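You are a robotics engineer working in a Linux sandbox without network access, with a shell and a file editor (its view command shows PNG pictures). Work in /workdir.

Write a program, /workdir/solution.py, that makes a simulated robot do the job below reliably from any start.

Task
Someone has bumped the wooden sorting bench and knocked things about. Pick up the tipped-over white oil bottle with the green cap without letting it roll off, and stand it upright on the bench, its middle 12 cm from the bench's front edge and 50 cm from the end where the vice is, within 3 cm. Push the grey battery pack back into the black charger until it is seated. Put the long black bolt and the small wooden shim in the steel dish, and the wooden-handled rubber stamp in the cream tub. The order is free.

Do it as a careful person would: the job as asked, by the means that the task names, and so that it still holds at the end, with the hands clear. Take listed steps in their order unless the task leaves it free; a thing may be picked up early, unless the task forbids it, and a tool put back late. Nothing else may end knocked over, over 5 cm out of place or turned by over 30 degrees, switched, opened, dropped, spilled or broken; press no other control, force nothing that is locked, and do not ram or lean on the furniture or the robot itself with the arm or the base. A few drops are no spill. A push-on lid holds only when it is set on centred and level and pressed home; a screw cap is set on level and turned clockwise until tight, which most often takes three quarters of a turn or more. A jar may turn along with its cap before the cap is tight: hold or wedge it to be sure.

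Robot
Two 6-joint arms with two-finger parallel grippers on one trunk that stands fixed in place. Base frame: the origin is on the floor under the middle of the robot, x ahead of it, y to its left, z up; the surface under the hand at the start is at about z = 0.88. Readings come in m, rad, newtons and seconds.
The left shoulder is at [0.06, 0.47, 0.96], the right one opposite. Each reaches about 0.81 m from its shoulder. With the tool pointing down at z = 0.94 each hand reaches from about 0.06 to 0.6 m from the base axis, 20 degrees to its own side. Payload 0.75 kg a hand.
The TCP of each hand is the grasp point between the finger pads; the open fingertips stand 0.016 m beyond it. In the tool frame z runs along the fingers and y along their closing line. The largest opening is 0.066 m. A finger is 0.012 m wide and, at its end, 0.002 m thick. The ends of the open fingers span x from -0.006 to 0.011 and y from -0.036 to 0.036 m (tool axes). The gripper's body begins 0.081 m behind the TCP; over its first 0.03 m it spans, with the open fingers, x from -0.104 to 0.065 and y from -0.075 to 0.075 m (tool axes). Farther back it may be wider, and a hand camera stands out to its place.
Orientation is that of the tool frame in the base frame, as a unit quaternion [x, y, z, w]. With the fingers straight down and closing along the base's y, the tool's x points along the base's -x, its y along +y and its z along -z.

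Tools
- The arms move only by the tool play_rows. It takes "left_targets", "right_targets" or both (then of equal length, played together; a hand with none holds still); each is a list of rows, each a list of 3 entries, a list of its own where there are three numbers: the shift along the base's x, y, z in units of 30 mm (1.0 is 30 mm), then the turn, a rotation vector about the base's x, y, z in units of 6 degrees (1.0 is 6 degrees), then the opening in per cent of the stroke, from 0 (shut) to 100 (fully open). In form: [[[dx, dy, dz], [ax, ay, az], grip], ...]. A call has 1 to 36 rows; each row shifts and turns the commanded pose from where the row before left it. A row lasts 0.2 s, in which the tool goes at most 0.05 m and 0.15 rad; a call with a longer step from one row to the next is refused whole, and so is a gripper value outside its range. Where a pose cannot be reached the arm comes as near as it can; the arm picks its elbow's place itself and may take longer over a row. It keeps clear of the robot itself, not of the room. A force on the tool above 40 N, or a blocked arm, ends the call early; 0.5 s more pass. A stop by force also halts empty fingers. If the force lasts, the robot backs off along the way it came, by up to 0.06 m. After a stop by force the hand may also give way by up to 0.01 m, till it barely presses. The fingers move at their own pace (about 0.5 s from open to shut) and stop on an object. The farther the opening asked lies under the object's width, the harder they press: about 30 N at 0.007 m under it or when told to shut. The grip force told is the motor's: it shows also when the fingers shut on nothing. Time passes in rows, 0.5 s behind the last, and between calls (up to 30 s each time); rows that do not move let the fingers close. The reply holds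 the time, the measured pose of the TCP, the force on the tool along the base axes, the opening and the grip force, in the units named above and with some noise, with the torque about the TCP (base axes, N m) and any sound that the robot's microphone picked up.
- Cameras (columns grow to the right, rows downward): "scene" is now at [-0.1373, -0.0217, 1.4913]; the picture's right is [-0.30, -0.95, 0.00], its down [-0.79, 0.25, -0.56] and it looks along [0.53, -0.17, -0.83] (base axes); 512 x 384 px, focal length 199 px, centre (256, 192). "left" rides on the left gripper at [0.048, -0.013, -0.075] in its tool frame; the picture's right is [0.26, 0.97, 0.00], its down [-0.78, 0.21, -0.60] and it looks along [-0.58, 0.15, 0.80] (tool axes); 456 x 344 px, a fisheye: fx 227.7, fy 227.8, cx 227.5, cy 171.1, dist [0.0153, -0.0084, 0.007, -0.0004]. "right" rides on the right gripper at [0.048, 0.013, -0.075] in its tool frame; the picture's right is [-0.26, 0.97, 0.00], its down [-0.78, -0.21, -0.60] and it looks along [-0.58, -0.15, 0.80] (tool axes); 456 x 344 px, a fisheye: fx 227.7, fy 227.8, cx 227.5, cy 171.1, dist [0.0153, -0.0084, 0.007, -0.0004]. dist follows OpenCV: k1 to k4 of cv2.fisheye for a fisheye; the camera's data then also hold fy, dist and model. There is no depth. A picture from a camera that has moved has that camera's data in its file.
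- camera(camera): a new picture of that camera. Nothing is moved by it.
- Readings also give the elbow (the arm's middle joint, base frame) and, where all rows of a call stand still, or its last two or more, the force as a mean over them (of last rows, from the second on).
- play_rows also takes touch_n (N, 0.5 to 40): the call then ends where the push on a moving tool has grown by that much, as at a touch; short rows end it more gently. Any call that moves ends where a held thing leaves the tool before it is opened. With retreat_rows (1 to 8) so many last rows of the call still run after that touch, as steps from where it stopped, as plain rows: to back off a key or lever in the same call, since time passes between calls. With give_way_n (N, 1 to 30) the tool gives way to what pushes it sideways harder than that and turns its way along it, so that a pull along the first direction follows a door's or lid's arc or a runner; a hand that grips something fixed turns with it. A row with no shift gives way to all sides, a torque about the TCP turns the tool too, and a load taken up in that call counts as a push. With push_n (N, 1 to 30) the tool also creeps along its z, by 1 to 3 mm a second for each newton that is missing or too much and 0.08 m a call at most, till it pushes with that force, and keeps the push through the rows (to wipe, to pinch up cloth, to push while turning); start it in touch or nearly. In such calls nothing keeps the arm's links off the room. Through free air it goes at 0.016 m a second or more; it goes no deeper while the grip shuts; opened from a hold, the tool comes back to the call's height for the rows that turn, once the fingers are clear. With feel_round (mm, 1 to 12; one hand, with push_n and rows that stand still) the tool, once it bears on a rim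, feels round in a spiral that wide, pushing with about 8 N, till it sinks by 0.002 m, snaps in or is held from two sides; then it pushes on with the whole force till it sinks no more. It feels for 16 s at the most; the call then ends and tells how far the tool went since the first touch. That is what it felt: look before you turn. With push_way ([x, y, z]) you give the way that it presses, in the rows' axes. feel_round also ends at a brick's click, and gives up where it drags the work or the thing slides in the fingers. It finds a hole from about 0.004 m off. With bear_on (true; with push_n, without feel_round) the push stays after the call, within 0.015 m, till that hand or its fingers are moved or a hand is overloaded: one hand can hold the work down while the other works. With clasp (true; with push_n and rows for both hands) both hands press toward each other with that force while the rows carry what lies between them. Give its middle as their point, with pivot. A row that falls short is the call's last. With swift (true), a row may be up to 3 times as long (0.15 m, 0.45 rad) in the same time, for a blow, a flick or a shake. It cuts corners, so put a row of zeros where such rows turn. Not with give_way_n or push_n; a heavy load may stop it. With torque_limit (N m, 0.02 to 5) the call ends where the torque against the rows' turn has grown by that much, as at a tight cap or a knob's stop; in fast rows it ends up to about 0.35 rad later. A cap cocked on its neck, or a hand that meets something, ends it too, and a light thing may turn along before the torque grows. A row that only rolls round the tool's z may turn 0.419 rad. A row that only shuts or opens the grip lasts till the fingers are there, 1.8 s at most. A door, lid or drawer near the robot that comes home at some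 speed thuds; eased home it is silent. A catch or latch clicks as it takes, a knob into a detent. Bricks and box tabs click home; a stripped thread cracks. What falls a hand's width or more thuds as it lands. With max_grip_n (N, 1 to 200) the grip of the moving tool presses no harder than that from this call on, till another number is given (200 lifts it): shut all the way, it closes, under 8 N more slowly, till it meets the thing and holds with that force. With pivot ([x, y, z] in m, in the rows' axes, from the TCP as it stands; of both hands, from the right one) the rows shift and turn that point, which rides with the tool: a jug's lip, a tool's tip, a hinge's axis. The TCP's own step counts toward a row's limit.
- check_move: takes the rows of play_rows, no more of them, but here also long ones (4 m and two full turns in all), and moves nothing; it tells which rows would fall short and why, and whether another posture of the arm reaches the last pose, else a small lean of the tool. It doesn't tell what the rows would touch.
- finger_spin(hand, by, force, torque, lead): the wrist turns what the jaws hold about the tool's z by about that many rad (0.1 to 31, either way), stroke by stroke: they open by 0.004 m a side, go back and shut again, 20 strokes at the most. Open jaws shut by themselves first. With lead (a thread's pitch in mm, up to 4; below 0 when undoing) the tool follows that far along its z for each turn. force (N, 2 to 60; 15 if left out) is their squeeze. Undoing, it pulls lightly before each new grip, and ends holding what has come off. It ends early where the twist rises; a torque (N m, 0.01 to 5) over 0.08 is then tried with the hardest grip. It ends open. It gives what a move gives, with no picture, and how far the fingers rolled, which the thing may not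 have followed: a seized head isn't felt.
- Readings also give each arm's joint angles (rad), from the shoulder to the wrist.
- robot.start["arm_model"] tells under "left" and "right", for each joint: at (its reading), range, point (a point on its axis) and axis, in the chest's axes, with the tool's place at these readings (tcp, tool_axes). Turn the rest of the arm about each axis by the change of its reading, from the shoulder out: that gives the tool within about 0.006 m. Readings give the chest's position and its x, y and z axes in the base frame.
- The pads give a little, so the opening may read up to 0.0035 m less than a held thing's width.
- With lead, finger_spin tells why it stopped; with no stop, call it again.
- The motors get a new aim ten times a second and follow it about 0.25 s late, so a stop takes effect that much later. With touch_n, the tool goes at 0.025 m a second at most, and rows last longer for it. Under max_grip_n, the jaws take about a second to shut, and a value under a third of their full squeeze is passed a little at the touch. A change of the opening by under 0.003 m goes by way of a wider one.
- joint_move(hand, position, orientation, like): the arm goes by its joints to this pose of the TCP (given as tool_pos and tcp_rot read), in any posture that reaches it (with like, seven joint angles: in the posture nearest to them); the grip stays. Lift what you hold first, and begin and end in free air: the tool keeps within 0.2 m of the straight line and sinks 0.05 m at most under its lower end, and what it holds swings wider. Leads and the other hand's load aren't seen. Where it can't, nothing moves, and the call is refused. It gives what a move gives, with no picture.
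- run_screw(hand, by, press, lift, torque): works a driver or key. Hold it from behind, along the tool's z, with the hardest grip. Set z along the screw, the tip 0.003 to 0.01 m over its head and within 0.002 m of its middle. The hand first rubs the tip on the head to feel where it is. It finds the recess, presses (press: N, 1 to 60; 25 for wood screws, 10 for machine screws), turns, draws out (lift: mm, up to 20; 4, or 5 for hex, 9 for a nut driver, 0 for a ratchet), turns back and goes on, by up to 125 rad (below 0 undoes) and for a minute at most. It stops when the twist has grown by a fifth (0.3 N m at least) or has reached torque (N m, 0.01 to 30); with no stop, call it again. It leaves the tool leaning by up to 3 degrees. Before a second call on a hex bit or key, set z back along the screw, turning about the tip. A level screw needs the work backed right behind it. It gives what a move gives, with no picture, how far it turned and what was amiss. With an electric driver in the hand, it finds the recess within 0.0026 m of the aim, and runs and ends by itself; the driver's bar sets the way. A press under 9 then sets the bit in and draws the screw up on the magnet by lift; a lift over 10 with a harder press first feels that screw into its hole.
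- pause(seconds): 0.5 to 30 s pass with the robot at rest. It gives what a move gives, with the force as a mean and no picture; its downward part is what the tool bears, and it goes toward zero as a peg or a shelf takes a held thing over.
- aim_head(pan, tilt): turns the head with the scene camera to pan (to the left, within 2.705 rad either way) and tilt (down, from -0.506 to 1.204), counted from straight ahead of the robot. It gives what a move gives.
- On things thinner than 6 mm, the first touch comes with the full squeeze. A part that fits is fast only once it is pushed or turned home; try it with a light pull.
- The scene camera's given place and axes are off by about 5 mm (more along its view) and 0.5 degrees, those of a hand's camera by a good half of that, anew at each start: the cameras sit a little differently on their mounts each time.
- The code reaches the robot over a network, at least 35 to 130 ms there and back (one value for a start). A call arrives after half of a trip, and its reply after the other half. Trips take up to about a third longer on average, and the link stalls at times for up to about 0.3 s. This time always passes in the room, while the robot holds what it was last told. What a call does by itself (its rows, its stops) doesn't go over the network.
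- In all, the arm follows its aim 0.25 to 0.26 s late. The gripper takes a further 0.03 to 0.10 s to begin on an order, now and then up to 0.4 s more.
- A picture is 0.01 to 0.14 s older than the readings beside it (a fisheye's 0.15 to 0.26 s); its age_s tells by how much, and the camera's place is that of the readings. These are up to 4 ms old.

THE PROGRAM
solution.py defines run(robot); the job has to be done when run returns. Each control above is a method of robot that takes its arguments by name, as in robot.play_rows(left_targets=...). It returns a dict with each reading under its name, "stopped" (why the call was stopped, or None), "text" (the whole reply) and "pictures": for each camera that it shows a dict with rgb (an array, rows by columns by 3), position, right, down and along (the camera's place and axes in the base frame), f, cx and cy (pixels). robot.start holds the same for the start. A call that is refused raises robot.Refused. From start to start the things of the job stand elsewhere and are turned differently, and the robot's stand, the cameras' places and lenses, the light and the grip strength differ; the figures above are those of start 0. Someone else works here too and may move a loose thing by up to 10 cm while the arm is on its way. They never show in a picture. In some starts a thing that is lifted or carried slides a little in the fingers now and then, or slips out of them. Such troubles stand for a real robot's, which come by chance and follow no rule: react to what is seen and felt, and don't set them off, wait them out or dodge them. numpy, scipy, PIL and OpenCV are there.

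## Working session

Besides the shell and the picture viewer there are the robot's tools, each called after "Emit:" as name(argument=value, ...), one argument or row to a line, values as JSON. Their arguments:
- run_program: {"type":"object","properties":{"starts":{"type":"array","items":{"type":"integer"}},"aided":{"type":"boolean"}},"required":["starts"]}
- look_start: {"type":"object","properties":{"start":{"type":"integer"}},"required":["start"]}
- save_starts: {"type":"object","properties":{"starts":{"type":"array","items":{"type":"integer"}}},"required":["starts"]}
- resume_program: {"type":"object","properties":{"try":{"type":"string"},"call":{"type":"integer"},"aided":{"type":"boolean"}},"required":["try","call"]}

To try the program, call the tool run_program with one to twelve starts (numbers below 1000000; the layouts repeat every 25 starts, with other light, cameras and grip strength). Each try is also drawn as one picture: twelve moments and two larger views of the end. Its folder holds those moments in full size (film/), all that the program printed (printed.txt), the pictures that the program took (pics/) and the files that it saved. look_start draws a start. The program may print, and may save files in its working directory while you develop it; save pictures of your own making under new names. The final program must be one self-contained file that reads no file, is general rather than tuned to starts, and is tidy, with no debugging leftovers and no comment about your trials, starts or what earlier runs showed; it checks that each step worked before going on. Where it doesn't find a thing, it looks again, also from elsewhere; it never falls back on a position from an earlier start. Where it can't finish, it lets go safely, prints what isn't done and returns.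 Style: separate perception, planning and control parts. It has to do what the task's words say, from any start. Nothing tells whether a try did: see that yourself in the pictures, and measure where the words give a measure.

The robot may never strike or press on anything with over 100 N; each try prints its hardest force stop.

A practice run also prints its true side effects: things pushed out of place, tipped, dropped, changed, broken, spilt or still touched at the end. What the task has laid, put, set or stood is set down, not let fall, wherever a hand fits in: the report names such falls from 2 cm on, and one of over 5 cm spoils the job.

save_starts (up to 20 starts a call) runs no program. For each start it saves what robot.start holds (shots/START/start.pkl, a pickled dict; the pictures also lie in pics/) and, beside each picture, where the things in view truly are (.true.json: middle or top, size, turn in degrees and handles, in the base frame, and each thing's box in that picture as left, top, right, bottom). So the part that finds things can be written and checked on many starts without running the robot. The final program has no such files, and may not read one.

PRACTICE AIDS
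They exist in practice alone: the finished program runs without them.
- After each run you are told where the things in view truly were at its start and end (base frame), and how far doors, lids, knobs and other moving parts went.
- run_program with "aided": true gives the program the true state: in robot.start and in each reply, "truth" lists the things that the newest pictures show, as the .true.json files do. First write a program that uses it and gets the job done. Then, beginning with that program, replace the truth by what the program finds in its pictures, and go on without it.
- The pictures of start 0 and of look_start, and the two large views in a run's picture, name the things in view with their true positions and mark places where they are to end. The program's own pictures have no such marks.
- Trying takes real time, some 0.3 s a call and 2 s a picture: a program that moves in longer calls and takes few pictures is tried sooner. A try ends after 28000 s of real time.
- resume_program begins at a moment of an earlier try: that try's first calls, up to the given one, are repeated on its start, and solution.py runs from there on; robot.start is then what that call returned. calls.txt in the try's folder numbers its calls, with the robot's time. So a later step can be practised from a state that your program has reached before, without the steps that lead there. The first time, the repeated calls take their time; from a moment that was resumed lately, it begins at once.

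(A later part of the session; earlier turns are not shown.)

```bash
cd /workdir; cat src/p3b_fit.py src/p3c_track.py
```

```text
# ======================================================================================
# Perception: finding the things
# ======================================================================================


def unhidden(points, eye, bodies):
    """Which points the eye sees past the given (shape, pose) bodies."""
    ways, far, seen = unit(eye - points), length(eye - points), np.ones(len(points), bool)
    for shape, place in bodies:
        middle, radius = apply(place, shape.middle), length(shape.half)
        along = ((middle - points) * ways).sum(-1)
        near = np.flatnonzero(seen & (length(points + np.clip(along, 0, far)[:, None] * ways - middle) < radius))
        if len(near):
            steps = along[near, None] + np.arange(-radius, radius, max(2.5 * MM, radius / 30))
            sight = points[near, None] + steps[..., None] * ways[near, None]
            between = (steps > 2 * MM) & (steps < far[near, None])
            seen[near] = ~(between & (shape.distance(apply(inverse(place), sight)) < -0.4 * MM)).any(1)
    return seen


def shown(view, points, bodies):
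    visible = (sample(view.clear, view.project(points)) > 0) & (points[:, Z] > BENCH_Z - 2 * MM)
    visible[visible] = unhidden(points[visible], view.position, bodies)
    return visible


@dataclass
class Outline:
    """Pieces of a model's edges in one view: where, which way across them, and the materials before and behind."""
    points: np.ndarray
    across: np.ndarray
    pixels: np.ndarray
    materials: np.ndarray

    @classmethod
    def of(cls, model, place, view, others):
        sight = unit(apply(inverse(place), view.position) - model.edge_points)
        facing = np.einsum('eij,ej->ei', model.edge_normals, sight)
        rim = (facing[:, 0] > 0) != (facing[:, 1] > 0)
        pick = np.flatnonzero(rim | (model.edge_marked & (facing.min(1) > 0.2)))
        rim, sight, facing, materials = rim[pick], sight[pick], facing[pick], model.edge_materials[pick]
        across = np.cross(model.edge_ways[pick], sight)
        outward = np.where(rim[:, None], model.edge_normals[pick].sum(1),
                           np.diff(model.edge_inward[pick], axis=1)[:, 0])
        across *= np.sign((across * outward).sum(-1))[:, None]
        materials[rim, 0], materials[rim, 1] = materials[rim, facing[rim].argmax(1)], OTHER
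        points = apply(place, model.edge_points[pick])
        pixels = length(across) / length(points - view.position) * view.focal[0]
        keep = shown(view, points, [(model, place)] + others) & (pixels > 0.2)
        return cls(points[keep], unit(across[keep]) @ place[:3, :3].T, np.minimum(pixels[keep], 5), materials[keep])

    def measure(self, view, reach):
        """How far across each piece the picture's edge lies, how marked it is (0 to 1), and a pixel's size."""
        pixel = length(self.points - view.position) / view.focal[0]
        half = int(np.clip(reach / pixel.mean(), 2, 24)) + 4
        steps = np.arange(-half, half + 1)
        spots = view.project(self.points[:, None] + (steps * pixel[:, None])[..., None] * self.across[:, None])
        rgb = sample(view.levelled, spots)
        contrast = length(rgb[:, 2:] - rgb[:, :-2])[:, 2:-2]
        sharp = contrast / (contrast + 10 + 0.08 * length(rgb[:, 3:-3]))
        likeness = view.likeness(spots[:, :, None], self.materials[:, None])
        change = likeness[..., 0] - likeness[..., 1]
        before, behind = change[:, :-6] + change[:, 1:-5], change[:, 5:-1] + change[:, 6:]
        same = (self.materials[:, :1] == self.materials[:, 1:]) | (self.materials[:, :1] == OTHER)
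        fitting = np.where(same, 0.4, 0.2 * likeness[:, 1:-5, 0] + 0.8 * np.clip((before - behind) / 2, 0, 1))
        clear = sample(view.clear, spots) > 0
        crest = (contrast[:, 1:-1] >= contrast[:, :-2]) & (contrast[:, 1:-1] > contrast[:, 2:])
        marked = (sharp * (0.05 + fitting) * clear[:, :-6] * clear[:, 6:])[:, 1:-1] * crest
        best = np.argmax(marked * np.exp(-0.5 * (steps[4:-4] / (half - 3)) ** 2), 1)
        rows = np.arange(len(best))
        fine = np.clip(peak(contrast[rows, best + np.arange(3)[:, None]]), -0.5, 0.5)
        return (steps[4:-4][best] + fine) * pixel, marked[rows, best], pixel


def refine(model, place, views, others, stiffness, reaches):
    """Move a model onto its edges in the views. stiffness (6 x 6) ties its middle and axes to the given pose."""
    centred = pose(p=model.middle)
    first = place = place @ centred
    for reach in reaches:
        slopes, misses, spreads, weights = [], [], [], []
        for view in views:
            outline = Outline.of(model, place @ inverse(centred), view, others)
            if len(outline.points) > 3:
                miss, marked, pixel = outline.measure(view, reach)
                weight = np.minimum(marked / 0.35, 1) ** 2 * outline.pixels
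                slopes.append(np.c_[outline.across, np.cross(outline.points - place[:3, 3], outline.across)])
                misses.append(miss), spreads.append(0.5 * pixel + 0.25 * MM)
                weights.append(weight * min(0.1, 25 / outline.pixels.sum()))
        if not slopes:
            break
        slope, miss, spread, weight = map(np.concatenate, (slopes, misses, spreads, weights))
        step, offset = np.zeros(6), difference(place, first)
        for tolerance in np.linspace(reach / 2, reach / 8, 4):
            trust = weight / spread ** 2 / (1 + ((miss - slope @ step) / np.maximum(tolerance, spread)) ** 2) ** 2
            step = np.linalg.solve((slope.T * trust) @ slope + stiffness, (slope.T * trust) @ miss - stiffness @ offset)
        place = nudged(place, step)
    return place @ inverse(centred)


def visible_faces(model, place, view, others, most=250):
    """Points, materials and sizes in pixels of the model's faces that the view shows, and their share of its front."""
    sight = apply(inverse(place), view.position) - model.face_points
    size = model.face_areas * (model.face_normals * sight).sum(-1) / length(sight) ** 3 * view.focal[0] ** 2
    pick = np.flatnonzero((size > 0) & (model.face_materials != OTHER))
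    stride = len(pick) // most + 1
    pick = pick[::stride]
    points = apply(place, model.face_points[pick])
    front = unhidden(points, view.position, [(model, place)])
    keep = front & shown(view, points, others)
    size = size[pick] * stride
    return points[keep], model.face_materials[pick[keep]], size[keep], size[keep].sum() / (size[front].sum() + 1e-9)


def sight_value(model, place, view, others):
    """How much a view tells about a thing at this place: about 1 for the whole of it from 0.2 m."""
    far = length(apply(place, model.middle) - view.position)
    return visible_faces(model, place, view, others, 60)[3] ** 1.5 * min(1.5, (0.2 / far) ** 1.5)


def resemblance(model, place, view):
    """How many pixels have the colours that a thing would give them at this place, less those that have not."""
    points, materials, size, _ = visible_faces(model, place, view, [], 80)
    return (view.likeness(view.project(points), materials) - 0.35) @ size


def agreement(model, place, views, others):
    """How well the views bear out a thing at this place, by its colours and its edges on every side: about 0 to 1.

    Marks that show where they should count extra, since they tell which way round a plain box lies.
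    """
    colours, sides, marks = np.zeros((2, OTHER)), np.zeros((2, 6)), np.zeros(2)
    for view in views:
        points, materials, size, share = visible_faces(model, place, view, others)
        outline = Outline.of(model, place, view, others)
        if share < 0.1 or len(outline.points) < 4:
            continue
        pixels = view.project(points)
        likeness = view.likeness(pixels, materials)
        colours += [np.bincount(materials, part, OTHER) for part in (likeness * size, size)]
        for mark in model.marks:
            weights = size * (materials == mark.materials[-1])
            marks += [(likeness - view.likeness(pixels, mark.materials[0])) @ weights, weights.sum()]
        miss, marked, pixel = outline.measure(view, 2 * MM)
        support = np.clip(marked / 0.24 - 0.35, 0, 1) * np.exp(-0.5 * (miss / (pixel + 0.7 * MM)) ** 2)
        side = np.argmax(outline.across @ np.c_[place[:3, :3], -place[:3, :3]], 1)
        sides += [np.bincount(side, part, 6) for part in (support * outline.pixels, outline.pixels)]
    if not colours[1].any():
        return 0.0
    colour, edges = (np.exp(np.average(np.log((found + 0.1 * sought + 1e-9) / (1.1 * sought + 1e-9)),
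                                       weights=sought ** 0.5))
                     for found, sought in (colours, sides))
    return float(np.sqrt(colour) * edges * (1 + 0.3 * marks[0] / (marks[1] + 200)))


class Search:
    """Proposes poses for things from the colours that the views agree on, in cells above a part of the bench."""

    CELL, LEVELS = 4 * MM, np.array([4, 11, 19, 28, 38, 50, 64, 85, 112]) * MM
    BORDER = 0.09

    def __init__(self, views, bench, low, high):
        self.bench = bench
        self.x, self.y = (np.arange(a - self.BORDER, b + self.BORDER, self.CELL) for a, b in zip(low, high))
        cells = apply(bench, self._cells(self.x, self.y)).astype(np.float32)
        self.colours, self.weights = [], []
        for view in views:
            pixels = view.project(cells)
            self.colours.append(view.colours(pixels))
            self.weights.append(sample(view.clear, pixels) / np.float32(0.02 + ((cells - view.position) ** 2).sum(-1)))
        self.total = sum(self.weights) + 2

    def _cells(self, x, y):
        return np.stack(np.broadcast_arrays(x[:, None], y, self.LEVELS[:, None, None]), -1)

    def _template(self, model, place):
        """Weights for the cells round a thing: positive in it, negative in a shell about it."""
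        side = np.arange(-22, 23) * self.CELL
        points = apply(inverse(place), self._cells(side, side))
        distance = model.distance(points)
        if model.hollow:
            rim = np.abs(points[..., Z] - 2 * model.half[Z] + 4 * MM) < 7 * MM
            distance = np.where(rim, (points @ model.walls[:, :3].T + model.walls[:, 3]).max(-1), FAR)
        inside, shell = distance < 0.7 * MM, (distance > 4 * MM) & (distance < 14 * MM)
        return inside / max(inside.sum(), 1) - 0.8 * shell / shell.sum()

    def seeds(self, model, count, free, height):
        """The likeliest poses of a model that lies at a height over the bench, among those that free accepts."""
        table = PALETTE.table[[m for m in set(model.face_materials) if m in COLOURS]].max(0) / np.float32(255)
        volume = sum(table[colours] * weights for colours, weights in zip(self.colours, self.weights)) / self.total
        shape = [cv2.getOptimalDFTSize(n) for n in volume.shape[1:]]
        spectrum = fft.rfft2(np.float32(volume ** 2), shape)
        first = round(self.BORDER / self.CELL)
        found = []
        for rest in model.rests:
            upright = abs(rest[Z, Z]) > 0.99
            span = 2 * np.pi / (model.symmetry or np.inf) if upright else 2 * np.pi
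            for yaw in np.arange(0, span + 1e-9, min(np.pi / 9, 0.012 / model.half.max())):
                place = pose(turn(Z, yaw), height * UP) @ rest
                kernel = fft.rfft2(np.float32(self._template(model, place)), shape)
                score = np.roll(fft.irfft2((spectrum * kernel.conj()).sum(0), shape), 22, (0, 1))
                score = score[first:len(self.x) - first, first:len(self.y) - first]
                for i, j in np.argwhere((score == cv2.dilate(score, np.ones((11, 11)))) & (score > 0.5 * score.max())):
                    found.append((score[i, j], self.bench @ shifted(place, [self.x[first + i], self.y[first + j], 0])))
        seeds = []
        for score, place in sorted(found, key=lambda pair: -pair[0]):
            if all(model.apart(place, seed) > 0.4 * model.half.max() for seed in seeds) and free(place):
                seeds.append(place)
                if len(seeds) == count:
                    break
        return seeds


def best_views(model, place, views, others, count):
    values = np.array([sight_value(model, place, view, others) for view in views])
    return [views[i] for i in np.argsort(-values)[:count] if values[i] > 0.02]


def fitted(model, seeds, views, others, stiffness, accept=None, reaches=(12, 8, 5, 3, 2)):
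    """The best of the accepted poses that the seeds lead to, as (agreement, pose)."""
    results = [(0.0, None)]
    for seed in seeds:
        chosen = best_views(model, seed, views, others, 7)
        place = refine(model, seed, chosen, others, stiffness, np.array(reaches) * MM)
        if accept is None or accept(place):
            results.append((agreement(model, place, chosen, others), place))
    return max(results, key=lambda result: result[0])


def settled(model, place, floor):
    """The poses on a floor into which a slender thing may settle from a place."""
    def heading(T):
        return np.arctan2(*T[[Y, X], np.argmax(model.half)])

    below = [*apply(place, model.middle)[:2], floor]
    return [pose(turn(Z, heading(place) - heading(rest)), below) @ rest for rest in model.rests]


def lookalikes(model, place):
    """Poses that a fit could have mistaken for this one: slid a little, turned round, or lying on another side."""
    middle, low = apply(place, model.middle), apply(place, model.hull)[:, Z].min()
    longest = place[:3, np.argmax(model.half * (np.abs(place[Z, :3]) < 0.7))]
    ways = [longest, -longest]
    if np.ptp(model.half[:2]) < 0.01:
        ways += [np.cross(UP, longest), np.cross(longest, UP)]
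    poses = [shifted(place, 0.018 * way * [1, 1, 0]) for way in ways]
    below = [*middle[:2], low if low > BENCH_Z + 0.009 else BENCH_Z]
    for rest in model.rests:
        heading = np.arctan2(*(place[:3, :3] @ rest[:3, :3].T)[[Y, X], X])
        turned = pose(turn(Z, heading + np.arange(4) * np.pi / 2), below) @ rest
        poses += [other for other in turned
                  if np.abs(model.distance(apply(inverse(place) @ other, model.hull))).max() < 0.015]
    distinct = [place]
    for other in poses:
        if all(model.apart(other, known) > 0.01 for known in distinct):
            distinct.append(other)
    return distinct[1:]


def identified(model, seeds, views, others, stiffness, accept=None):
    """As fitted, but also tried against the poses that look like the best one."""
    best = fitted(model, seeds, views, others, stiffness, accept)
    for _ in range(3):
        rival = fitted(model, lookalikes(model, best[1]), views, others, stiffness, accept) if best[0] else best
        if rival[0] < best[0] + 0.005:
            break
        best = rival
    return best
def stiffness_of(*spreads):
    """For refine: how far a thing may be expected to lie from a pose, along x, y and z and about them."""
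    return np.diag(1 / np.array(spreads) ** 2)


UNTURNED = stiffness_of(0.02, 0.02, 1e-4, 1e-3, 1e-3, 0.01)
LOOSE = stiffness_of(0.02, 0.02, 0.008, 0.25, 0.25, 0.4)
STEADY = stiffness_of(0.0005, 0.0004, 0.0005, 0.005, 0.005, 0.005)
SLIDING = stiffness_of(0.003, 0.0004, 0.003, 0.005, 0.005, 0.005)
SWINGING = stiffness_of(0.002, 0.0004, 0.002, 0.005, 0.1, 0.005)


def fit_held(held, view, others):
    """A held thing as a picture shows it if it has clearly slid or swung between the pads; otherwise as it was.

    It is marked as doubtful if the picture fits neither. Of a thin thing too little shows to tell a small slide.
    """
    model, tool = MODELS[held.name], view.tool
    axes, down = np.kron(np.eye(2), tool[:3, :3]), unit(-tool[Z, :3] * [1, 0, 1])

    def moved(slide, swing):
        return tool @ pose(turn(Y, swing), Gripper.PAD + slide) @ shifted(held.place, -Gripper.PAD)

    def pinched(place):
        return model.distance(apply(inverse(place) @ tool, Gripper.BETWEEN)).min() < 0

    def fit(seed, stiffness):
        score, place = fitted(model, [seed], [view], others, axes @ stiffness @ axes.T, pinched, (5, 3, 2, 1.5))
        if place is None:
            return -1.0, 0.0, None
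        move = difference(inverse(tool) @ place @ inverse(held.place), np.eye(4))
        doubt = 6 * length(move[:3]) + (0.3 if model.slender else 1.0) * length(move[3:])
        return score - doubt - 0.03 * (stiffness is not STEADY), score, place

    fits = [fit(tool @ held.place, STEADY)]
    if held.width > 8 * MM or fits[0][1] < Tracker.SURE:
        fits += [fit(moved(slide * down, 0), SLIDING) for slide in (0, 0.005, 0.01, 0.016)]
        fits += [fit(moved(slide * down, swing), SWINGING) for slide in (0, 0.008) for swing in (-0.25, 0, 0.25)]
    best = max(fits, key=lambda found: found[0])
    if best[1] < Tracker.LIKELY:
        seeds = [moved(slide, swing) for slide in disc(0.044, 0.008)[:, [X, Z, Y]] if slide[Z] >= 0
                 for swing in np.arange(-1.5, 1.6, 0.25)]
        seeds = sorted(filter(pinched, seeds), key=lambda seed: -resemblance(model, seed, view))
        fits += [fit(seed, SWINGING) for seed in seeds[:20]]
        best = max((found for found in fits if found[1] > Tracker.SURE), key=lambda found: found[1], default=best)
    _, score, place = best
    if score > Tracker.LIKELY and model.apart(place, tool @ held.place) > 2.5 * MM:
        held = replace(held, place=inverse(tool) @ place)
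    return replace(held, doubtful=score < Tracker.LIKELY)


class Tracker:
    """Keeps the world's poses in step with the pictures, and notes what has gone missing.

    A thing that lies in another one is stowed: it is taken to move with its holder.
    """

    CERTAIN, SURE, LIKELY, DOUBTFUL = 0.55, 0.42, 0.34, 0.25
    WHOLE_BENCH = (0.0, -0.95), (0.48, -0.15)
    SHELVES = (0.0, 0.017, 0.047)  # heights at which a thing may lie: on the bench, the dish or the scale, the charger

    def __init__(self, world):
        self.world = world
        self.stowed, self.last_seen, self.false_alarms = {}, {}, Counter()

    def note(self, name, place):
        world = self.world
        self.forget(name)
        world.poses[name] = self.last_seen[name] = place
        for other, (holder, relative) in self.stowed.items():
            if holder == name:
                world.poses[other] = place @ relative
        holder = world.holder(name, place)
        if holder:
            self.stowed[name] = holder, inverse(world.poses[holder]) @ place

    def forget(self, name):
        for table in (self.world.poses, self.world.lost, self.stowed):
            table.pop(name, None)

    def lose(self, name, middle):
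        self.forget(name)
        self.world.lost[name] = middle

    def join(self, whole, base, part):
        """From now on, take two things as one."""
        place = self.world.poses[base]
        self.forget(base), self.forget(part)
        self.note(whole, place)

    def search(self, views, around=None):
        """Seek the missing things, the large ones first: round a point, or on the whole bench."""
        world = self.world
        low, high = self.WHOLE_BENCH if around is None else apply(inverse(world.bench), around)[:2] + [[-0.15], [0.15]]
        search = Search(views, world.bench, np.maximum(low, [0, -1.1]), np.minimum(high, [0.52, 0]))
        for height in self.SHELVES:
            for name in sorted(world.lost, key=lambda name: -MODELS[name].half.prod()):
                if not height or name in self.last_seen:
                    self._find(name, search, views, height)

    def _find(self, name, search, views, height):
        model, world, former = MODELS[name], self.world, self.last_seen.get(name)

        def possible(place):
            room = world.distance(apply(place, model.points))
            borne = not height or room.min() < 5 * MM or world.holder(name, place)
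            return borne and (room < (-MM if height else 3 * MM)).mean() < 0.25

        seeds = search.seeds(model, 8, possible, height) + ([] if former is None else [former])
        for stiffness in (model.unrest, LOOSE):
            score, place = identified(model, seeds, views, world.bodies(), stiffness, possible)
            if score > self.SURE:
                self.false_alarms[name] += former is not None and model.apart(place, former) < 6 * MM
                return self.note(name, place)

    def confirm(self, name, views):
        """Refit a thing to views from several sides; if they, or the last of them, don't bear it out, it is missing."""
        model, others, known = MODELS[name], self.world.bodies([name]), self.world.poses[name]
        if name in self.stowed:
            floor = BENCH_Z + FLOORS[self.stowed[name][0]]
            starts = [known] + (settled(model, known, floor) if model.slender else [])
            seeds = [shifted(start, step) for start in starts for step in disc(0.012, 0.012)]
            score, place = identified(model, seeds, views, others, LOOSE,
                                      lambda place: apply(place, model.hull)[:, Z].min() > floor - 6 * MM)
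        else:
            score, place = identified(model, [known], views, others, model.unrest)
        if score > (self.LIKELY if name in self.stowed else self.SURE) and not self._absent(name, place, views[-1]):
            self.note(name, place)
        else:
            self.lose(name, self.world.middle(name))

    def watch(self, view, focus=None):
        """Refit the thing in focus to one view, and any other that it shows out of place."""
        for name in [name for name in self.world.poses if name not in self.stowed or name == focus]:
            model, others, known = MODELS[name], self.world.bodies([name]), self.world.poses[name]
            absent = self._absent(name, known, view)
            if name == focus or absent:
                (score, place), (freer_score, freer) = (
                    fitted(model, [known], [view], others, stiffness, reaches=(8, 5, 3, 2, 1.5))
                    for stiffness in (UNTURNED, model.unrest))
                if freer_score > max(score + 0.13, self.CERTAIN):
                    self.note(name, freer)
                elif score > self.SURE:
                    self.note(name, place)
                elif absent and (name == focus or max(score, freer_score) < self.DOUBTFUL):
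                    self.lose(name, self.world.middle(name))

    def _absent(self, name, place, view):
        """Whether a view that should show a thing well does not; each false alarm makes this slower to say so."""
        model, others = MODELS[name], self.world.bodies([name])
        steep = unit(view.position - apply(place, model.middle))[Z] > 0.35
        return steep and sight_value(model, place, view, others) > 0.3 and \
            agreement(model, place, [view], others) < self.DOUBTFUL * 0.6 ** self.false_alarms[name]
```

```bash
cd /workdir; cat src/p4a_paths.py src/p4b_grasps.py
```

```text
# ======================================================================================
# Planning
# ======================================================================================

EASY_REACH, LONGEST_REACH = 0.58, 0.603


def raised(kin, q, heights, way=UP):
    """The postures with the tool lifted by the given heights, and drawn in where the arm would have to stretch."""
    reach = np.maximum(length(kin.links(q + kin.error[:6])[1]), EASY_REACH)
    return kin.joints(shifted(kin.tool(q), np.asarray(heights)[..., None] * way), reach)


def route(world, kin, start, end, gap, load=None, floor=0.0, margin=0.02):
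    """A path that rises, crosses just high enough to keep the margin, and sinks; and its least free space."""
    count = int(np.clip(np.abs(end - start).max() / 0.05, 3, 48))
    line, heights = np.linspace(start, end, count), np.r_[np.arange(0, 0.1, 0.0125), np.arange(0.1, 0.27, 0.025)]
    need, best = np.zeros(count), np.full(count, -1.0)
    for height in heights:
        tight = np.flatnonzero(best < margin)
        if len(tight):
            q = raised(kin, line[tight], height)
            room = np.where(kin.freedom(q) > -0.08, world.room(kin, np.nan_to_num(q), gap, load, floor, 3), -1)
            better = room > best[tight] + 0.001
            need[tight[better]], best[tight[better]] = height, room[better]
    need = np.maximum(need, np.maximum(np.r_[need[1:], 0], np.r_[0, need[:-1]]))
    need = np.minimum(np.maximum.accumulate(need), np.maximum.accumulate(need[::-1])[::-1])
    path = np.vstack([raised(kin, start, np.linspace(0, need[0], 5)[1:-1]), raised(kin, line, need),
                      raised(kin, end, np.linspace(need[-1], 0, 5)[1:-1]), end])
    if np.isnan(path).any() or kin.freedom(path).min() < min(-0.08, kin.freedom(start)):
        return line, -1.0
    return path, world.room(kin, path[3:-4], gap, load, floor).min()


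def seen_share(world, arm, q, points, without):
    """For each posture, the share of the points that the hand's camera would show."""
    eyes, clear = arm.kin.camera(q), clear_pixels(arm.lens, arm.kin.lens(), arm.gap, arm.load)
    inside = sample(clear, arm.lens.pixels(apply(inverse(eyes), points))) > 0
    ways = unit(eyes[:, None, :3, 3] - points)
    sight = points[:, None] + ways[:, :, None] * np.arange(0.01, 0.14, 0.012)[:, None]
    return (inside & (world.distance(sight, without, 0.0).min(-1) > 0)).mean(1)


def lookouts(world, arm, points, name, count, floor, rng):
    """Postures from which the hand's camera sees the points of a thing well, each from another side."""
    kin, middle = arm.kin, points.mean(0)
    nearest = 0.11 + 0.8 * length(points - middle).max()
    heading, tilt, roll, ahead, far = rng.uniform([-1.3, -0.4, -0.5, 0.05, nearest],
                                                  [1.3, 0.9, 0.5, 0.45, nearest + 0.17], (2500, 5)).T
    R = attitude(kin.bearing(middle) + heading, tilt, roll)
    sight = far[:, None] * unit(np.c_[-ahead, 0.15 * ahead * kin.sign, np.ones(len(far))])
    q = kin.joints(pose(R, middle - (R @ (kin.lens()[:3, 3] + sight)[..., None])[..., 0]))
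    q = q[(kin.ease(q) > 0.05) & (q[:, 2] > 0.8)]
    q = q[kin.tool(q)[:, Z, 3] > BENCH_Z + floor + 0.03][:300]
    q = q[world.room(kin, q, arm.gap, arm.load, floor, 3) > 0.022] if len(q) else q
    if not len(q):
        return []
    eyes = kin.camera(q)[:, :3, 3] - middle
    value = seen_share(world, arm, q, points, [name]) ** 2 / length(eyes) * np.minimum(1, unit(eyes)[:, Z] / 0.7)
    chosen = [arm.q]
    for _ in range(count):
        best = np.argmax(value * np.exp(-0.1 * np.abs(q - chosen[-1]).max(1)))
        chosen.append(q[best])
        value = value * (1 - 0.9 * np.exp(-(length(unit(eyes) - unit(eyes[best])) / 0.5) ** 2))
    return chosen[1:]


def survey_postures(world, arm, count, rng):
    """Postures high over one arm's half of the bench that show it and its edges, and that calibrate the arm."""
    kin, bench = arm.kin, world.bench
    first, last = (-0.62, -0.05) if kin.side == 'left' else (-0.95, -0.35)
    spots = apply(bench, rng.uniform([-0.02, first, 0.18], [0.28, last, 0.25], (1500, 3)))
    heading, tilt, roll = rng.uniform([-1.3, -0.6, -0.25], [1.3, 0.6, 0.25], (len(spots), 3)).T
    q = kin.joints(pose(attitude(kin.bearing(spots) + heading, tilt, roll), spots))
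    q = q[(kin.ease(q) > 0.08) & (q[:, 2] > 0.75)][:400]
    q = q[world.room(kin, q, MAX_GAP, floor=0.12, stride=3) > 0.025]
    eyes = kin.camera(q)
    clear = clear_pixels(arm.lens, kin.lens(), MAX_GAP)

    def quality(x, y, z=0.0):
        local = apply(inverse(eyes), apply(bench, np.stack(np.broadcast_arrays(x, y, z), -1)))
        far = length(local)
        return sample(clear, arm.lens.pixels(local)) * np.minimum(1, (0.3 / far) ** 2) * (far < 0.55)

    inside = apply(inverse(bench), eyes[:, :3, 3])
    along, across = np.arange(first, min(last, -0.24), 0.04), np.arange(0.2, 0.44, 0.03)
    top = quality(*grid(np.arange(0.02, 0.48, 0.04), np.arange(first - 0.06, min(last + 0.1, -0.12), 0.04)), 0.02)
    front = np.minimum(quality(-0.03, along), quality(0.06, along)) * (inside[:, [X]] > 0.07)
    end = np.minimum(quality(across, -0.04), quality(across, 0.05)) * (inside[:, [Y]] < -0.04)
    seen = np.c_[top, front, end]
    worth = np.concatenate([np.full(part.shape[1], share / part.shape[1])
                            for part, share in ((top, 1.0), (front, 0.15), (end, 0.15))])
    slopes = np.stack([difference(kin.camera(q, kin.error + 1e-3 * e), eyes) for e in np.diag(kin.ERROR_SPREAD)], -1)
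    slopes = slopes / 1e-3 / Calibration.PLAY[:, None]
    gains = np.swapaxes(slopes, 1, 2) @ slopes
    known, novel, chosen = np.eye(18), np.ones(len(q)), []
    for _ in range(count):
        learnt = np.linalg.slogdet(known + gains)[1] - np.linalg.slogdet(known)[1]
        best = np.argmax((seen @ worth + 0.02 * learnt) * novel)
        chosen.append(q[best])
        worth, known = worth * (1 - 0.45 * seen[best]), known + gains[best]
        novel[length(inside - inside[best]) < 0.05] *= 0.5
    return sorted(chosen, key=lambda posture: -kin.sign * posture[0])
OPEN_MARGIN, RELEASE_MARGIN = 22 * MM, 12 * MM
HOVER, MOST_LEAN = 0.06, 1.05
YAWS, TILTS = np.radians(np.arange(0, 360, 15)), np.radians(np.arange(-55, 56, 5))
LONGEST_FALL = 18 * MM


@dataclass
class Pinch:
    """Where the pads may close on a thing, in mm.

    points are in the thing's frame, the best one first. The fingers close along its axis, or any way across its z
    if that is None, and that line may slope by lean. The fingertips stay at least tips above the bench.
    With sidelong, the hand's camera should see the held thing from the side rather than along its z.
    """
    points: list
    axis: int | None
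    width: float
    lean: float = 0.12
    tips: float = 3.0
    sidelong: bool = False


PINCHES = {
    'bottle': [Pinch([(0, 0, z) for z in (54, 46, 62, 70)], None, 45.6, lean=0.27)],
    'stamp': [Pinch([(0, 0, 60)], None, 31)],
    'shim': [Pinch([(x, y, z) for x in (0, -15, 15, -30, 30, -44, 44)], axis, width)
             for axis, width, y, z in ((Y, 11.8, 0, 9.8), (Z, 19.6, 0, 9.8))],
    'bolt': [Pinch([(0, 0, z) for z in (24, 15, 33, 42)], X, 5.4, lean=0.3, tips=0.0)],
    'battery': [Pinch([(0, 0, 44)], axis, width, sidelong=True) for axis, width in ((X, 51), (Y, 45.8))],
    'charger': [Pinch([(x, y, 23.6) for y in (0, 14, -14)], Z, 47.5, lean=0.8) for x in (29, -29)],
    'loaded charger': [Pinch([(x, y, 23.6)], Z, 47.5, lean=0.8) for x in (29, -29) for y in (-20, -34, 53)]
                      + [Pinch([SEAT / MM + (0, 0, 44)], X, 51, lean=0.6)],
}


@dataclass
class Held:
    """A thing between the fingers: its pose in the tool frame and its width there."""
    name: str
    place: np.ndarray
    width: float
    doubtful: bool = False

    @property
    def points(self):
        return apply(self.place, MODELS[self.name].points)


@dataclass
class Goals:
    """Poses that a thing may be left in and their costs.

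    It comes from rise away, from above or else along an axis given in its own frame, and ends over a floor.
    The last part of that way, entry long, has to be kept exactly. The fingers may lean by most_lean.
    """
    poses: np.ndarray
    costs: np.ndarray
    rise: float
    floor: float = 0.0
    axis: np.ndarray | None = None
    entry: float = 0.0
    most_lean: float = MOST_LEAN

    def way(self, place):
        return UP if self.axis is None else place[..., :3, :3] @ self.axis

    def approach(self, world, kin, q, gap, held, place):
        """The cost of the last part of the way to one of the goals, at which the arm has the posture q."""
        return passage(world, kin, straight(kin, q, self.rise, self.way(place)), gap, held.points)


@dataclass
class RolledGoals(Goals):
    """Goals to which a thing is rolled from its start, in touch with the bench.

    Short of least_tilt it might balance on its edge, so from there the loosened fingers shove it on.
    """
    start: np.ndarray | None = None
    least_tilt: float = 0.0

    def tools(self, held, start, end):
        """The tool's poses through the roll and, last, at the end of the shove."""
        model, shares = MODELS[held.name], np.linspace(0, 1, 13)[:, None]
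        centred = pose(p=model.middle)
        poses = nudged(start @ centred, shares * difference(end @ centred, start @ centred)) @ inverse(centred)
        hulls = apply(poses, model.hull)
        low = hulls[..., Z].min(-1, keepdims=True)
        tools = shifted(poses, (low[0] + shares * (low[-1] - low[0]) - low) * UP) @ inverse(held.place)
        lever = apply(tools[-1], Gripper.PAD) - hulls[-1, np.argmin(hulls[-1, :, Z])]
        further = max(self.least_tilt - np.arccos(end[Z, Z]), 0) * unit(np.cross(UP, end[:3, Z]))
        return np.concatenate([tools, [shifted(tools[-1], np.cross(further, lever))]])

    def approach(self, world, kin, q, gap, held, place):
        return passage(world, kin, kin.joints(self.tools(held, self.start, place)), gap)


@dataclass
class Plan:
    """An arm, the hold that it takes, the pose that the thing is to get, and the fingers' opening on the way in."""
    cost: float
    kin: Kinematics
    held: Held
    goal: np.ndarray
    opening: float = MAX_GAP


def tightness(room):
    """The cost of having little free space."""
    return np.where(room > -2 * MM, (np.maximum(9 * MM - room, 0) / (3.5 * MM)) ** 2, np.inf)


def strain(kin, tools, most_lean=MOST_LEAN):
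    """Postures for tool poses, and what each costs: for leaning, nearing a limit, stretching and twisting."""
    q = kin.joints(tools)
    freedom, lean = kin.freedom(q), np.arccos(np.clip(-tools[..., Z, Z], -1, 1))
    cost = 0.8 * lean ** 2 + (np.maximum(0.15 - freedom, 0) / 0.12) ** 2 + (np.maximum(1 - q[..., 2], 0) / 0.27) ** 3
    cost += np.maximum(np.abs(q[..., 3]) - 1.6, 0) / 0.25
    return q, np.where((freedom > 0) & (lean < most_lean), cost, np.inf)


def straight(kin, q, rise=HOVER, way=UP):
    return raised(kin, q, np.array([0, 0.2, 0.45, 0.7, 1]) * rise, way)


def way_out(tool):
    """The way from which the fingers come to a grasp: from above, but square to the line that they close along."""
    return unit(UP - tool[:3, Y] * tool[Z, Y])


def passage(world, kin, path, gap, load=None):
    """The cost of the fingers' way to a path's first posture, and of their load's where it has less room than there."""
    if kin.freedom(path).min() < -0.04:
        return np.inf
    cost = tightness(world.room(kin, path, gap, floor=-FAR).min())
    if load is not None:
        room = np.minimum(world.distance(apply(kin.tool(path), load)).min(1), 5 * MM)
        cost += ((room[0] - room.min()) / (2.5 * MM)) ** 2 * (room[0] > 0)
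    return cost


def grasps(place, pinch):
    """Tool poses for a pinch on a thing that lies at place, and what each costs for being off the best point."""
    R, points = place[:3, :3], np.array(pinch.points) * MM
    ways = (R @ turn(Z, YAWS))[..., X] if pinch.axis is None else R[:, pinch.axis] * [[1], [-1]]
    ways = ways[np.abs(ways[:, Z]) < pinch.lean]
    i, j, tilt = grid(np.arange(len(ways)), np.arange(len(points)), TILTS)
    down = unit(ways[i] * ways[i, Z:] - UP)
    along = down * np.cos(tilt)[:, None] + np.cross(ways[i], down) * np.sin(tilt)[:, None]
    axes = np.stack([np.cross(ways[i], along), ways[i], along], -1)
    tools = pose(axes, apply(place, points[j]) - axes @ Gripper.PAD)
    lift = np.maximum(BENCH_Z + pinch.tips * MM - Gripper.lowest(tools, pinch.width * MM + OPEN_MARGIN), 0)
    costs = (length(points[j] - points[0]) / 0.045) ** 2 + 6 * ways[i, Z] ** 2 + (lift / 0.015) ** 2
    if pinch.sidelong:
        costs += 2.5 * np.clip((np.abs(axes @ Gripper.SIGHT @ R[:, Z]) - 0.7) / 0.15, 0, 1)
    return shifted(tools, lift[:, None] * UP), costs


def endings(kin, holds, width, goals):
    """Postures and costs, without regard to obstacles, for each hold and each goal."""
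    tools = goals.poses @ inverse(holds)[..., None, :, :]
    q, costs = strain(kin, tools, goals.most_lean)
    if goals.entry:
        costs = np.maximum(costs, strain(kin, shifted(tools, goals.entry * goals.way(goals.poses)), goals.most_lean)[1])
    clear = Gripper.lowest(tools, width + RELEASE_MARGIN) > BENCH_Z + goals.floor - 2 * MM
    return q, np.where(clear, costs + goals.costs, np.inf)


def plan_release(world, kin, held, goals, bound=np.inf, near=None):
    """The cheapest way to leave a held thing at one of the goals, at a cost under the bound; near prefers a posture."""
    q, costs = endings(kin, held.place, held.width, goals)
    if near is not None:
        costs = costs + np.nan_to_num(np.minimum(6 * length(q - near), 1 + 0.1 * length(q - near)))
    order = np.argsort(costs)[:min(600, (costs < bound).sum())]
    gap, best = held.width + RELEASE_MARGIN, None
    for batch in np.array_split(order, len(order) // 60 + 1):
        if not len(batch) or costs[batch[0]] >= bound:
            break
        rough = costs[batch] + tightness(world.room(kin, q[batch], gap, floor=-FAR, stride=5))
        for i, least in sorted(zip(batch, rough), key=lambda pair: pair[1])[:8]:
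            if least >= bound:
                break
            cost = costs[i] + goals.approach(world, kin, q[i], gap, held, goals.poses[i])
            if cost < bound:
                best, bound = Plan(cost, kin, held, goals.poses[i]), cost - 0.1
    return best


def options(kin, name, place, goals):
    """Every (least cost, cost at the grasp, posture, hold) that the arm can reach at both ends, cheapest first."""
    scatter = np.random.default_rng(0).exponential(1.0, len(goals.costs))
    some = np.union1d(np.argsort(goals.costs + scatter)[:500], np.argsort(-scatter)[:100])
    sparse, found = replace(goals, poses=goals.poses[some], costs=goals.costs[some]), []
    for pinch in PINCHES[name]:
        tools, costs = grasps(place, pinch)
        q, effort = strain(kin, tools)
        keep = np.isfinite(effort)
        q, costs, holds = q[keep], (costs + effort)[keep], inverse(tools[keep]) @ place
        ends = np.concatenate([endings(kin, part, pinch.width * MM, sparse)[1].min(1, initial=np.inf)
                               for part in np.array_split(holds, len(holds) // 60 + 1)])
        found += [(costs[i] + ends[i], costs[i], q[i], Held(name, holds[i], pinch.width * MM))
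                  for i in np.flatnonzero(np.isfinite(ends))]
    return sorted(found, key=lambda option: option[0])


def plan_transfer(world, arms, name, goals, bound=np.inf):
    """The cheapest way for one of the arms to take a thing to one of the goals, or None."""
    best, emptied = None, world.changed(name, None)
    for kin in arms:
        tried = 0
        for least, cost, q, held in options(kin, name, world.poses[name], goals):
            if least >= bound or tried == 40:
                break
            openings = np.minimum(held.width + np.array([OPEN_MARGIN, RELEASE_MARGIN]), MAX_GAP)
            path = straight(kin, q, way=way_out(kin.tool(q)))
            tight, opening = min((passage(world, kin, path, gap), gap) for gap in openings)
            if least + tight < bound:
                tried += 1
                plan = plan_release(emptied, kin, held, goals, bound - cost - tight)
                if plan:
                    best = replace(plan, cost=plan.cost + cost + tight, opening=opening)
                    bound = best.cost - 0.1
    return best


def spots(world, name, rests, centres, costs, wanted, floor=0.0, drops=(0,), pitches=(0,)):
    """Goals for setting a thing down over any of the centres, in any turn, with the wanted room beside it.

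    It may be let go from the given drops (mm), and with one end raised by the given pitches (degrees).
    """
    model, found = MODELS[name], []
    i, yaw, drop = grid(np.arange(len(centres)), YAWS, np.array(drops) * MM)
    places = pose(turn(Z, yaw), np.c_[centres[i, :2], BENCH_Z + floor + drop])
    for rest, pitch in itertools.product(rests, np.radians(pitches)):
        pitched = model.resting(turn(np.argmin(np.abs(rest[:2, :3]) @ model.half), pitch) @ rest[:3, :3])
        fall = drop + (apply(pitched, model.middle) - apply(rest, model.middle))[Z]
        poses = (places @ pitched)[fall < LONGEST_FALL]
        room = world.clearance(poses, model.points, [name])
        cost = (costs[i] + fall / 0.008)[fall < LONGEST_FALL]
        found.append((poses[room > 0.5 * MM], (cost + 3 * np.maximum(1 - room / wanted, 0) ** 2)[room > 0.5 * MM]))
    return Goals(*map(np.concatenate, zip(*found)), 0.03, floor)


def goals_inside(world, name, container):
    model, vessel = MODELS[name], MODELS[container]
    radius = max(vessel.half[:2].min() - model.half.max() - 0.008, 0.005)
    offsets = disc(radius, max(radius / 3.2, 0.004))
    goals = spots(world, name, model.rests if model.slender else model.rests[:1], world.middle(container) + offsets,
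                  0.3 * (length(offsets) / radius) ** 2, 0.004, FLOORS[container], (0, 4, 8, 12, 16),
                  np.array([0, -1, 1, -2, 2]) * 0.4 / model.half.max() if model.slender else (0,))
    return replace(goals, rise=2 * vessel.half[Z] - FLOORS[container] + 0.022)


def goals_standing(world, name, point):
    offsets = disc(0.02, 0.005)
    return spots(world, name, MODELS[name].rests[:1], point + offsets, (length(offsets) / 0.008) ** 2, 0.012)


def goals_seated(world, charger):
    poses = world.poses[charger] @ pose(turn(Z, np.array([0, np.pi])), SEAT)
    return Goals(poses, np.zeros(2), SOCKET_DEPTH + 0.02, axis=UP, entry=SOCKET_DEPTH, most_lean=1.3)


def goals_leaning(world, name, place, rest, radius, most_turn, leans):
    """Goals from which the charger settles into a rest, near where it lay on its side.

    It leans on an edge of its base; leans gives the angles (degrees) and what each costs.
    """
    box, offsets = MODELS['charger'], disc(1.6 * radius, radius / 7)
    start, world = world.poses[name], world.changed(name, None)
    level = spots(world, 'charger', [rest], apply(place, box.middle) + offsets,
                  4 * (length(offsets) / radius) ** 2, 0.008)
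    turned = np.arccos(np.clip(level.poses[:, :3, Y] @ place[:3, Y], -1, 1)) / most_turn
    side = np.sign(place[Z, X])
    edge = pose(p=[-side * box.half[X], 0, 0])
    poses = level.poses[turned < 1, None] @ edge @ pose(turn(Y, -side * np.radians(list(leans)))) @ inverse(edge)
    costs = (level.costs + 4 * turned ** 2)[turned < 1, None] + list(leans.values())
    clear = world.clearance(poses, MODELS[name].points) > 3 * MM
    return RolledGoals(poses[clear], costs[clear], 0.0, most_lean=1.42, start=start)


def goals_righted(world, name, place):
    return goals_leaning(world, name, place, MODELS['charger'].rests[0], 0.06, 0.7, {30: 0, 36: 0.3, 42: 0.6})


def goals_laid_back(world, name, place):
    rest = MODELS['charger'].resting(place[:3, :3])
    leans = {0: 0, -7: 0.2, -14: 0.4, -21: 0.7, -28: 1.1, -35: 1.6, -41: 2.6}
    return replace(goals_leaning(world, name, place, rest, 0.032, 0.4, leans), least_tilt=np.radians(73))


def goals_free(world, name, point, tilt_cost=0.0):
    """Goals on the open bench, cheaper near a point; tilt_cost is added for those that are not the right way up."""
    centres = apply(world.bench, np.c_[(*grid(np.arange(0.08, 0.42, 0.035), np.arange(-0.8, -0.24, 0.04), [0.0]),)])
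    rests = MODELS[name].rests[:1] if name == 'bottle' else MODELS[name].rests
    goals = spots(world, name, rests, centres, length((centres - point)[:, :2]) / 0.2, 0.035)
    return replace(goals, costs=goals.costs + tilt_cost * (1 - goals.poses[:, Z, Z]))


def plan_relay(world, arms, name, goals, bound, rng):
    """A transfer to a spot on the bench from which a second one reaches the goals; its cost is that of both."""
    def cheapest(place, ends):
        return min([option[0] for kin in arms for option in options(kin, name, place, ends)], default=np.inf)

    free = goals_free(world, name, (world.middle(name) + goals.poses[0, :3, 3]) / 2)
    ranked = []
    for i in np.argsort(free.costs + rng.exponential(1.5, len(free.costs)))[:60]:
        stop = replace(free, poses=free.poses[[i]], costs=free.costs[[i]])
        least = cheapest(world.poses[name], stop)
        if least < bound:
            least += cheapest(free.poses[i], goals)
        ranked.append((least, stop))
    best = None
    for least, stop in sorted(ranked, key=lambda pair: pair[0])[:8]:
        first = plan_transfer(world, arms, name, stop, bound) if least < bound else None
        second = first and plan_transfer(world.changed(name, stop.poses[0]), arms, name, goals, bound - first.cost)
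        if second:
            best = replace(first, cost=first.cost + second.cost)
            bound = best.cost - 0.3
    return best


def goals_near(world, name, place):
    """Goals at and close beside a resting pose."""
    offsets = disc(0.04, 0.02)
    rest = MODELS[name].resting(place[:3, :3])
    goals = spots(world, name, [rest], apply(place, MODELS[name].middle) + offsets, length(offsets) / 0.02, 0.03)
    return replace(goals, costs=goals.costs + 4 * length(difference(goals.poses, place)[:, 3:]))


def tight_only(world, plan):
    """Whether a plan's grasp has room enough, so that clearing other things away would not make it better."""
    tool = world.poses[plan.held.name] @ inverse(plan.held.place)
    path = straight(plan.kin, plan.kin.joints(tool), way=way_out(tool))
    return plan.cost < 10 and passage(world, plan.kin, path, plan.opening) < 1
```

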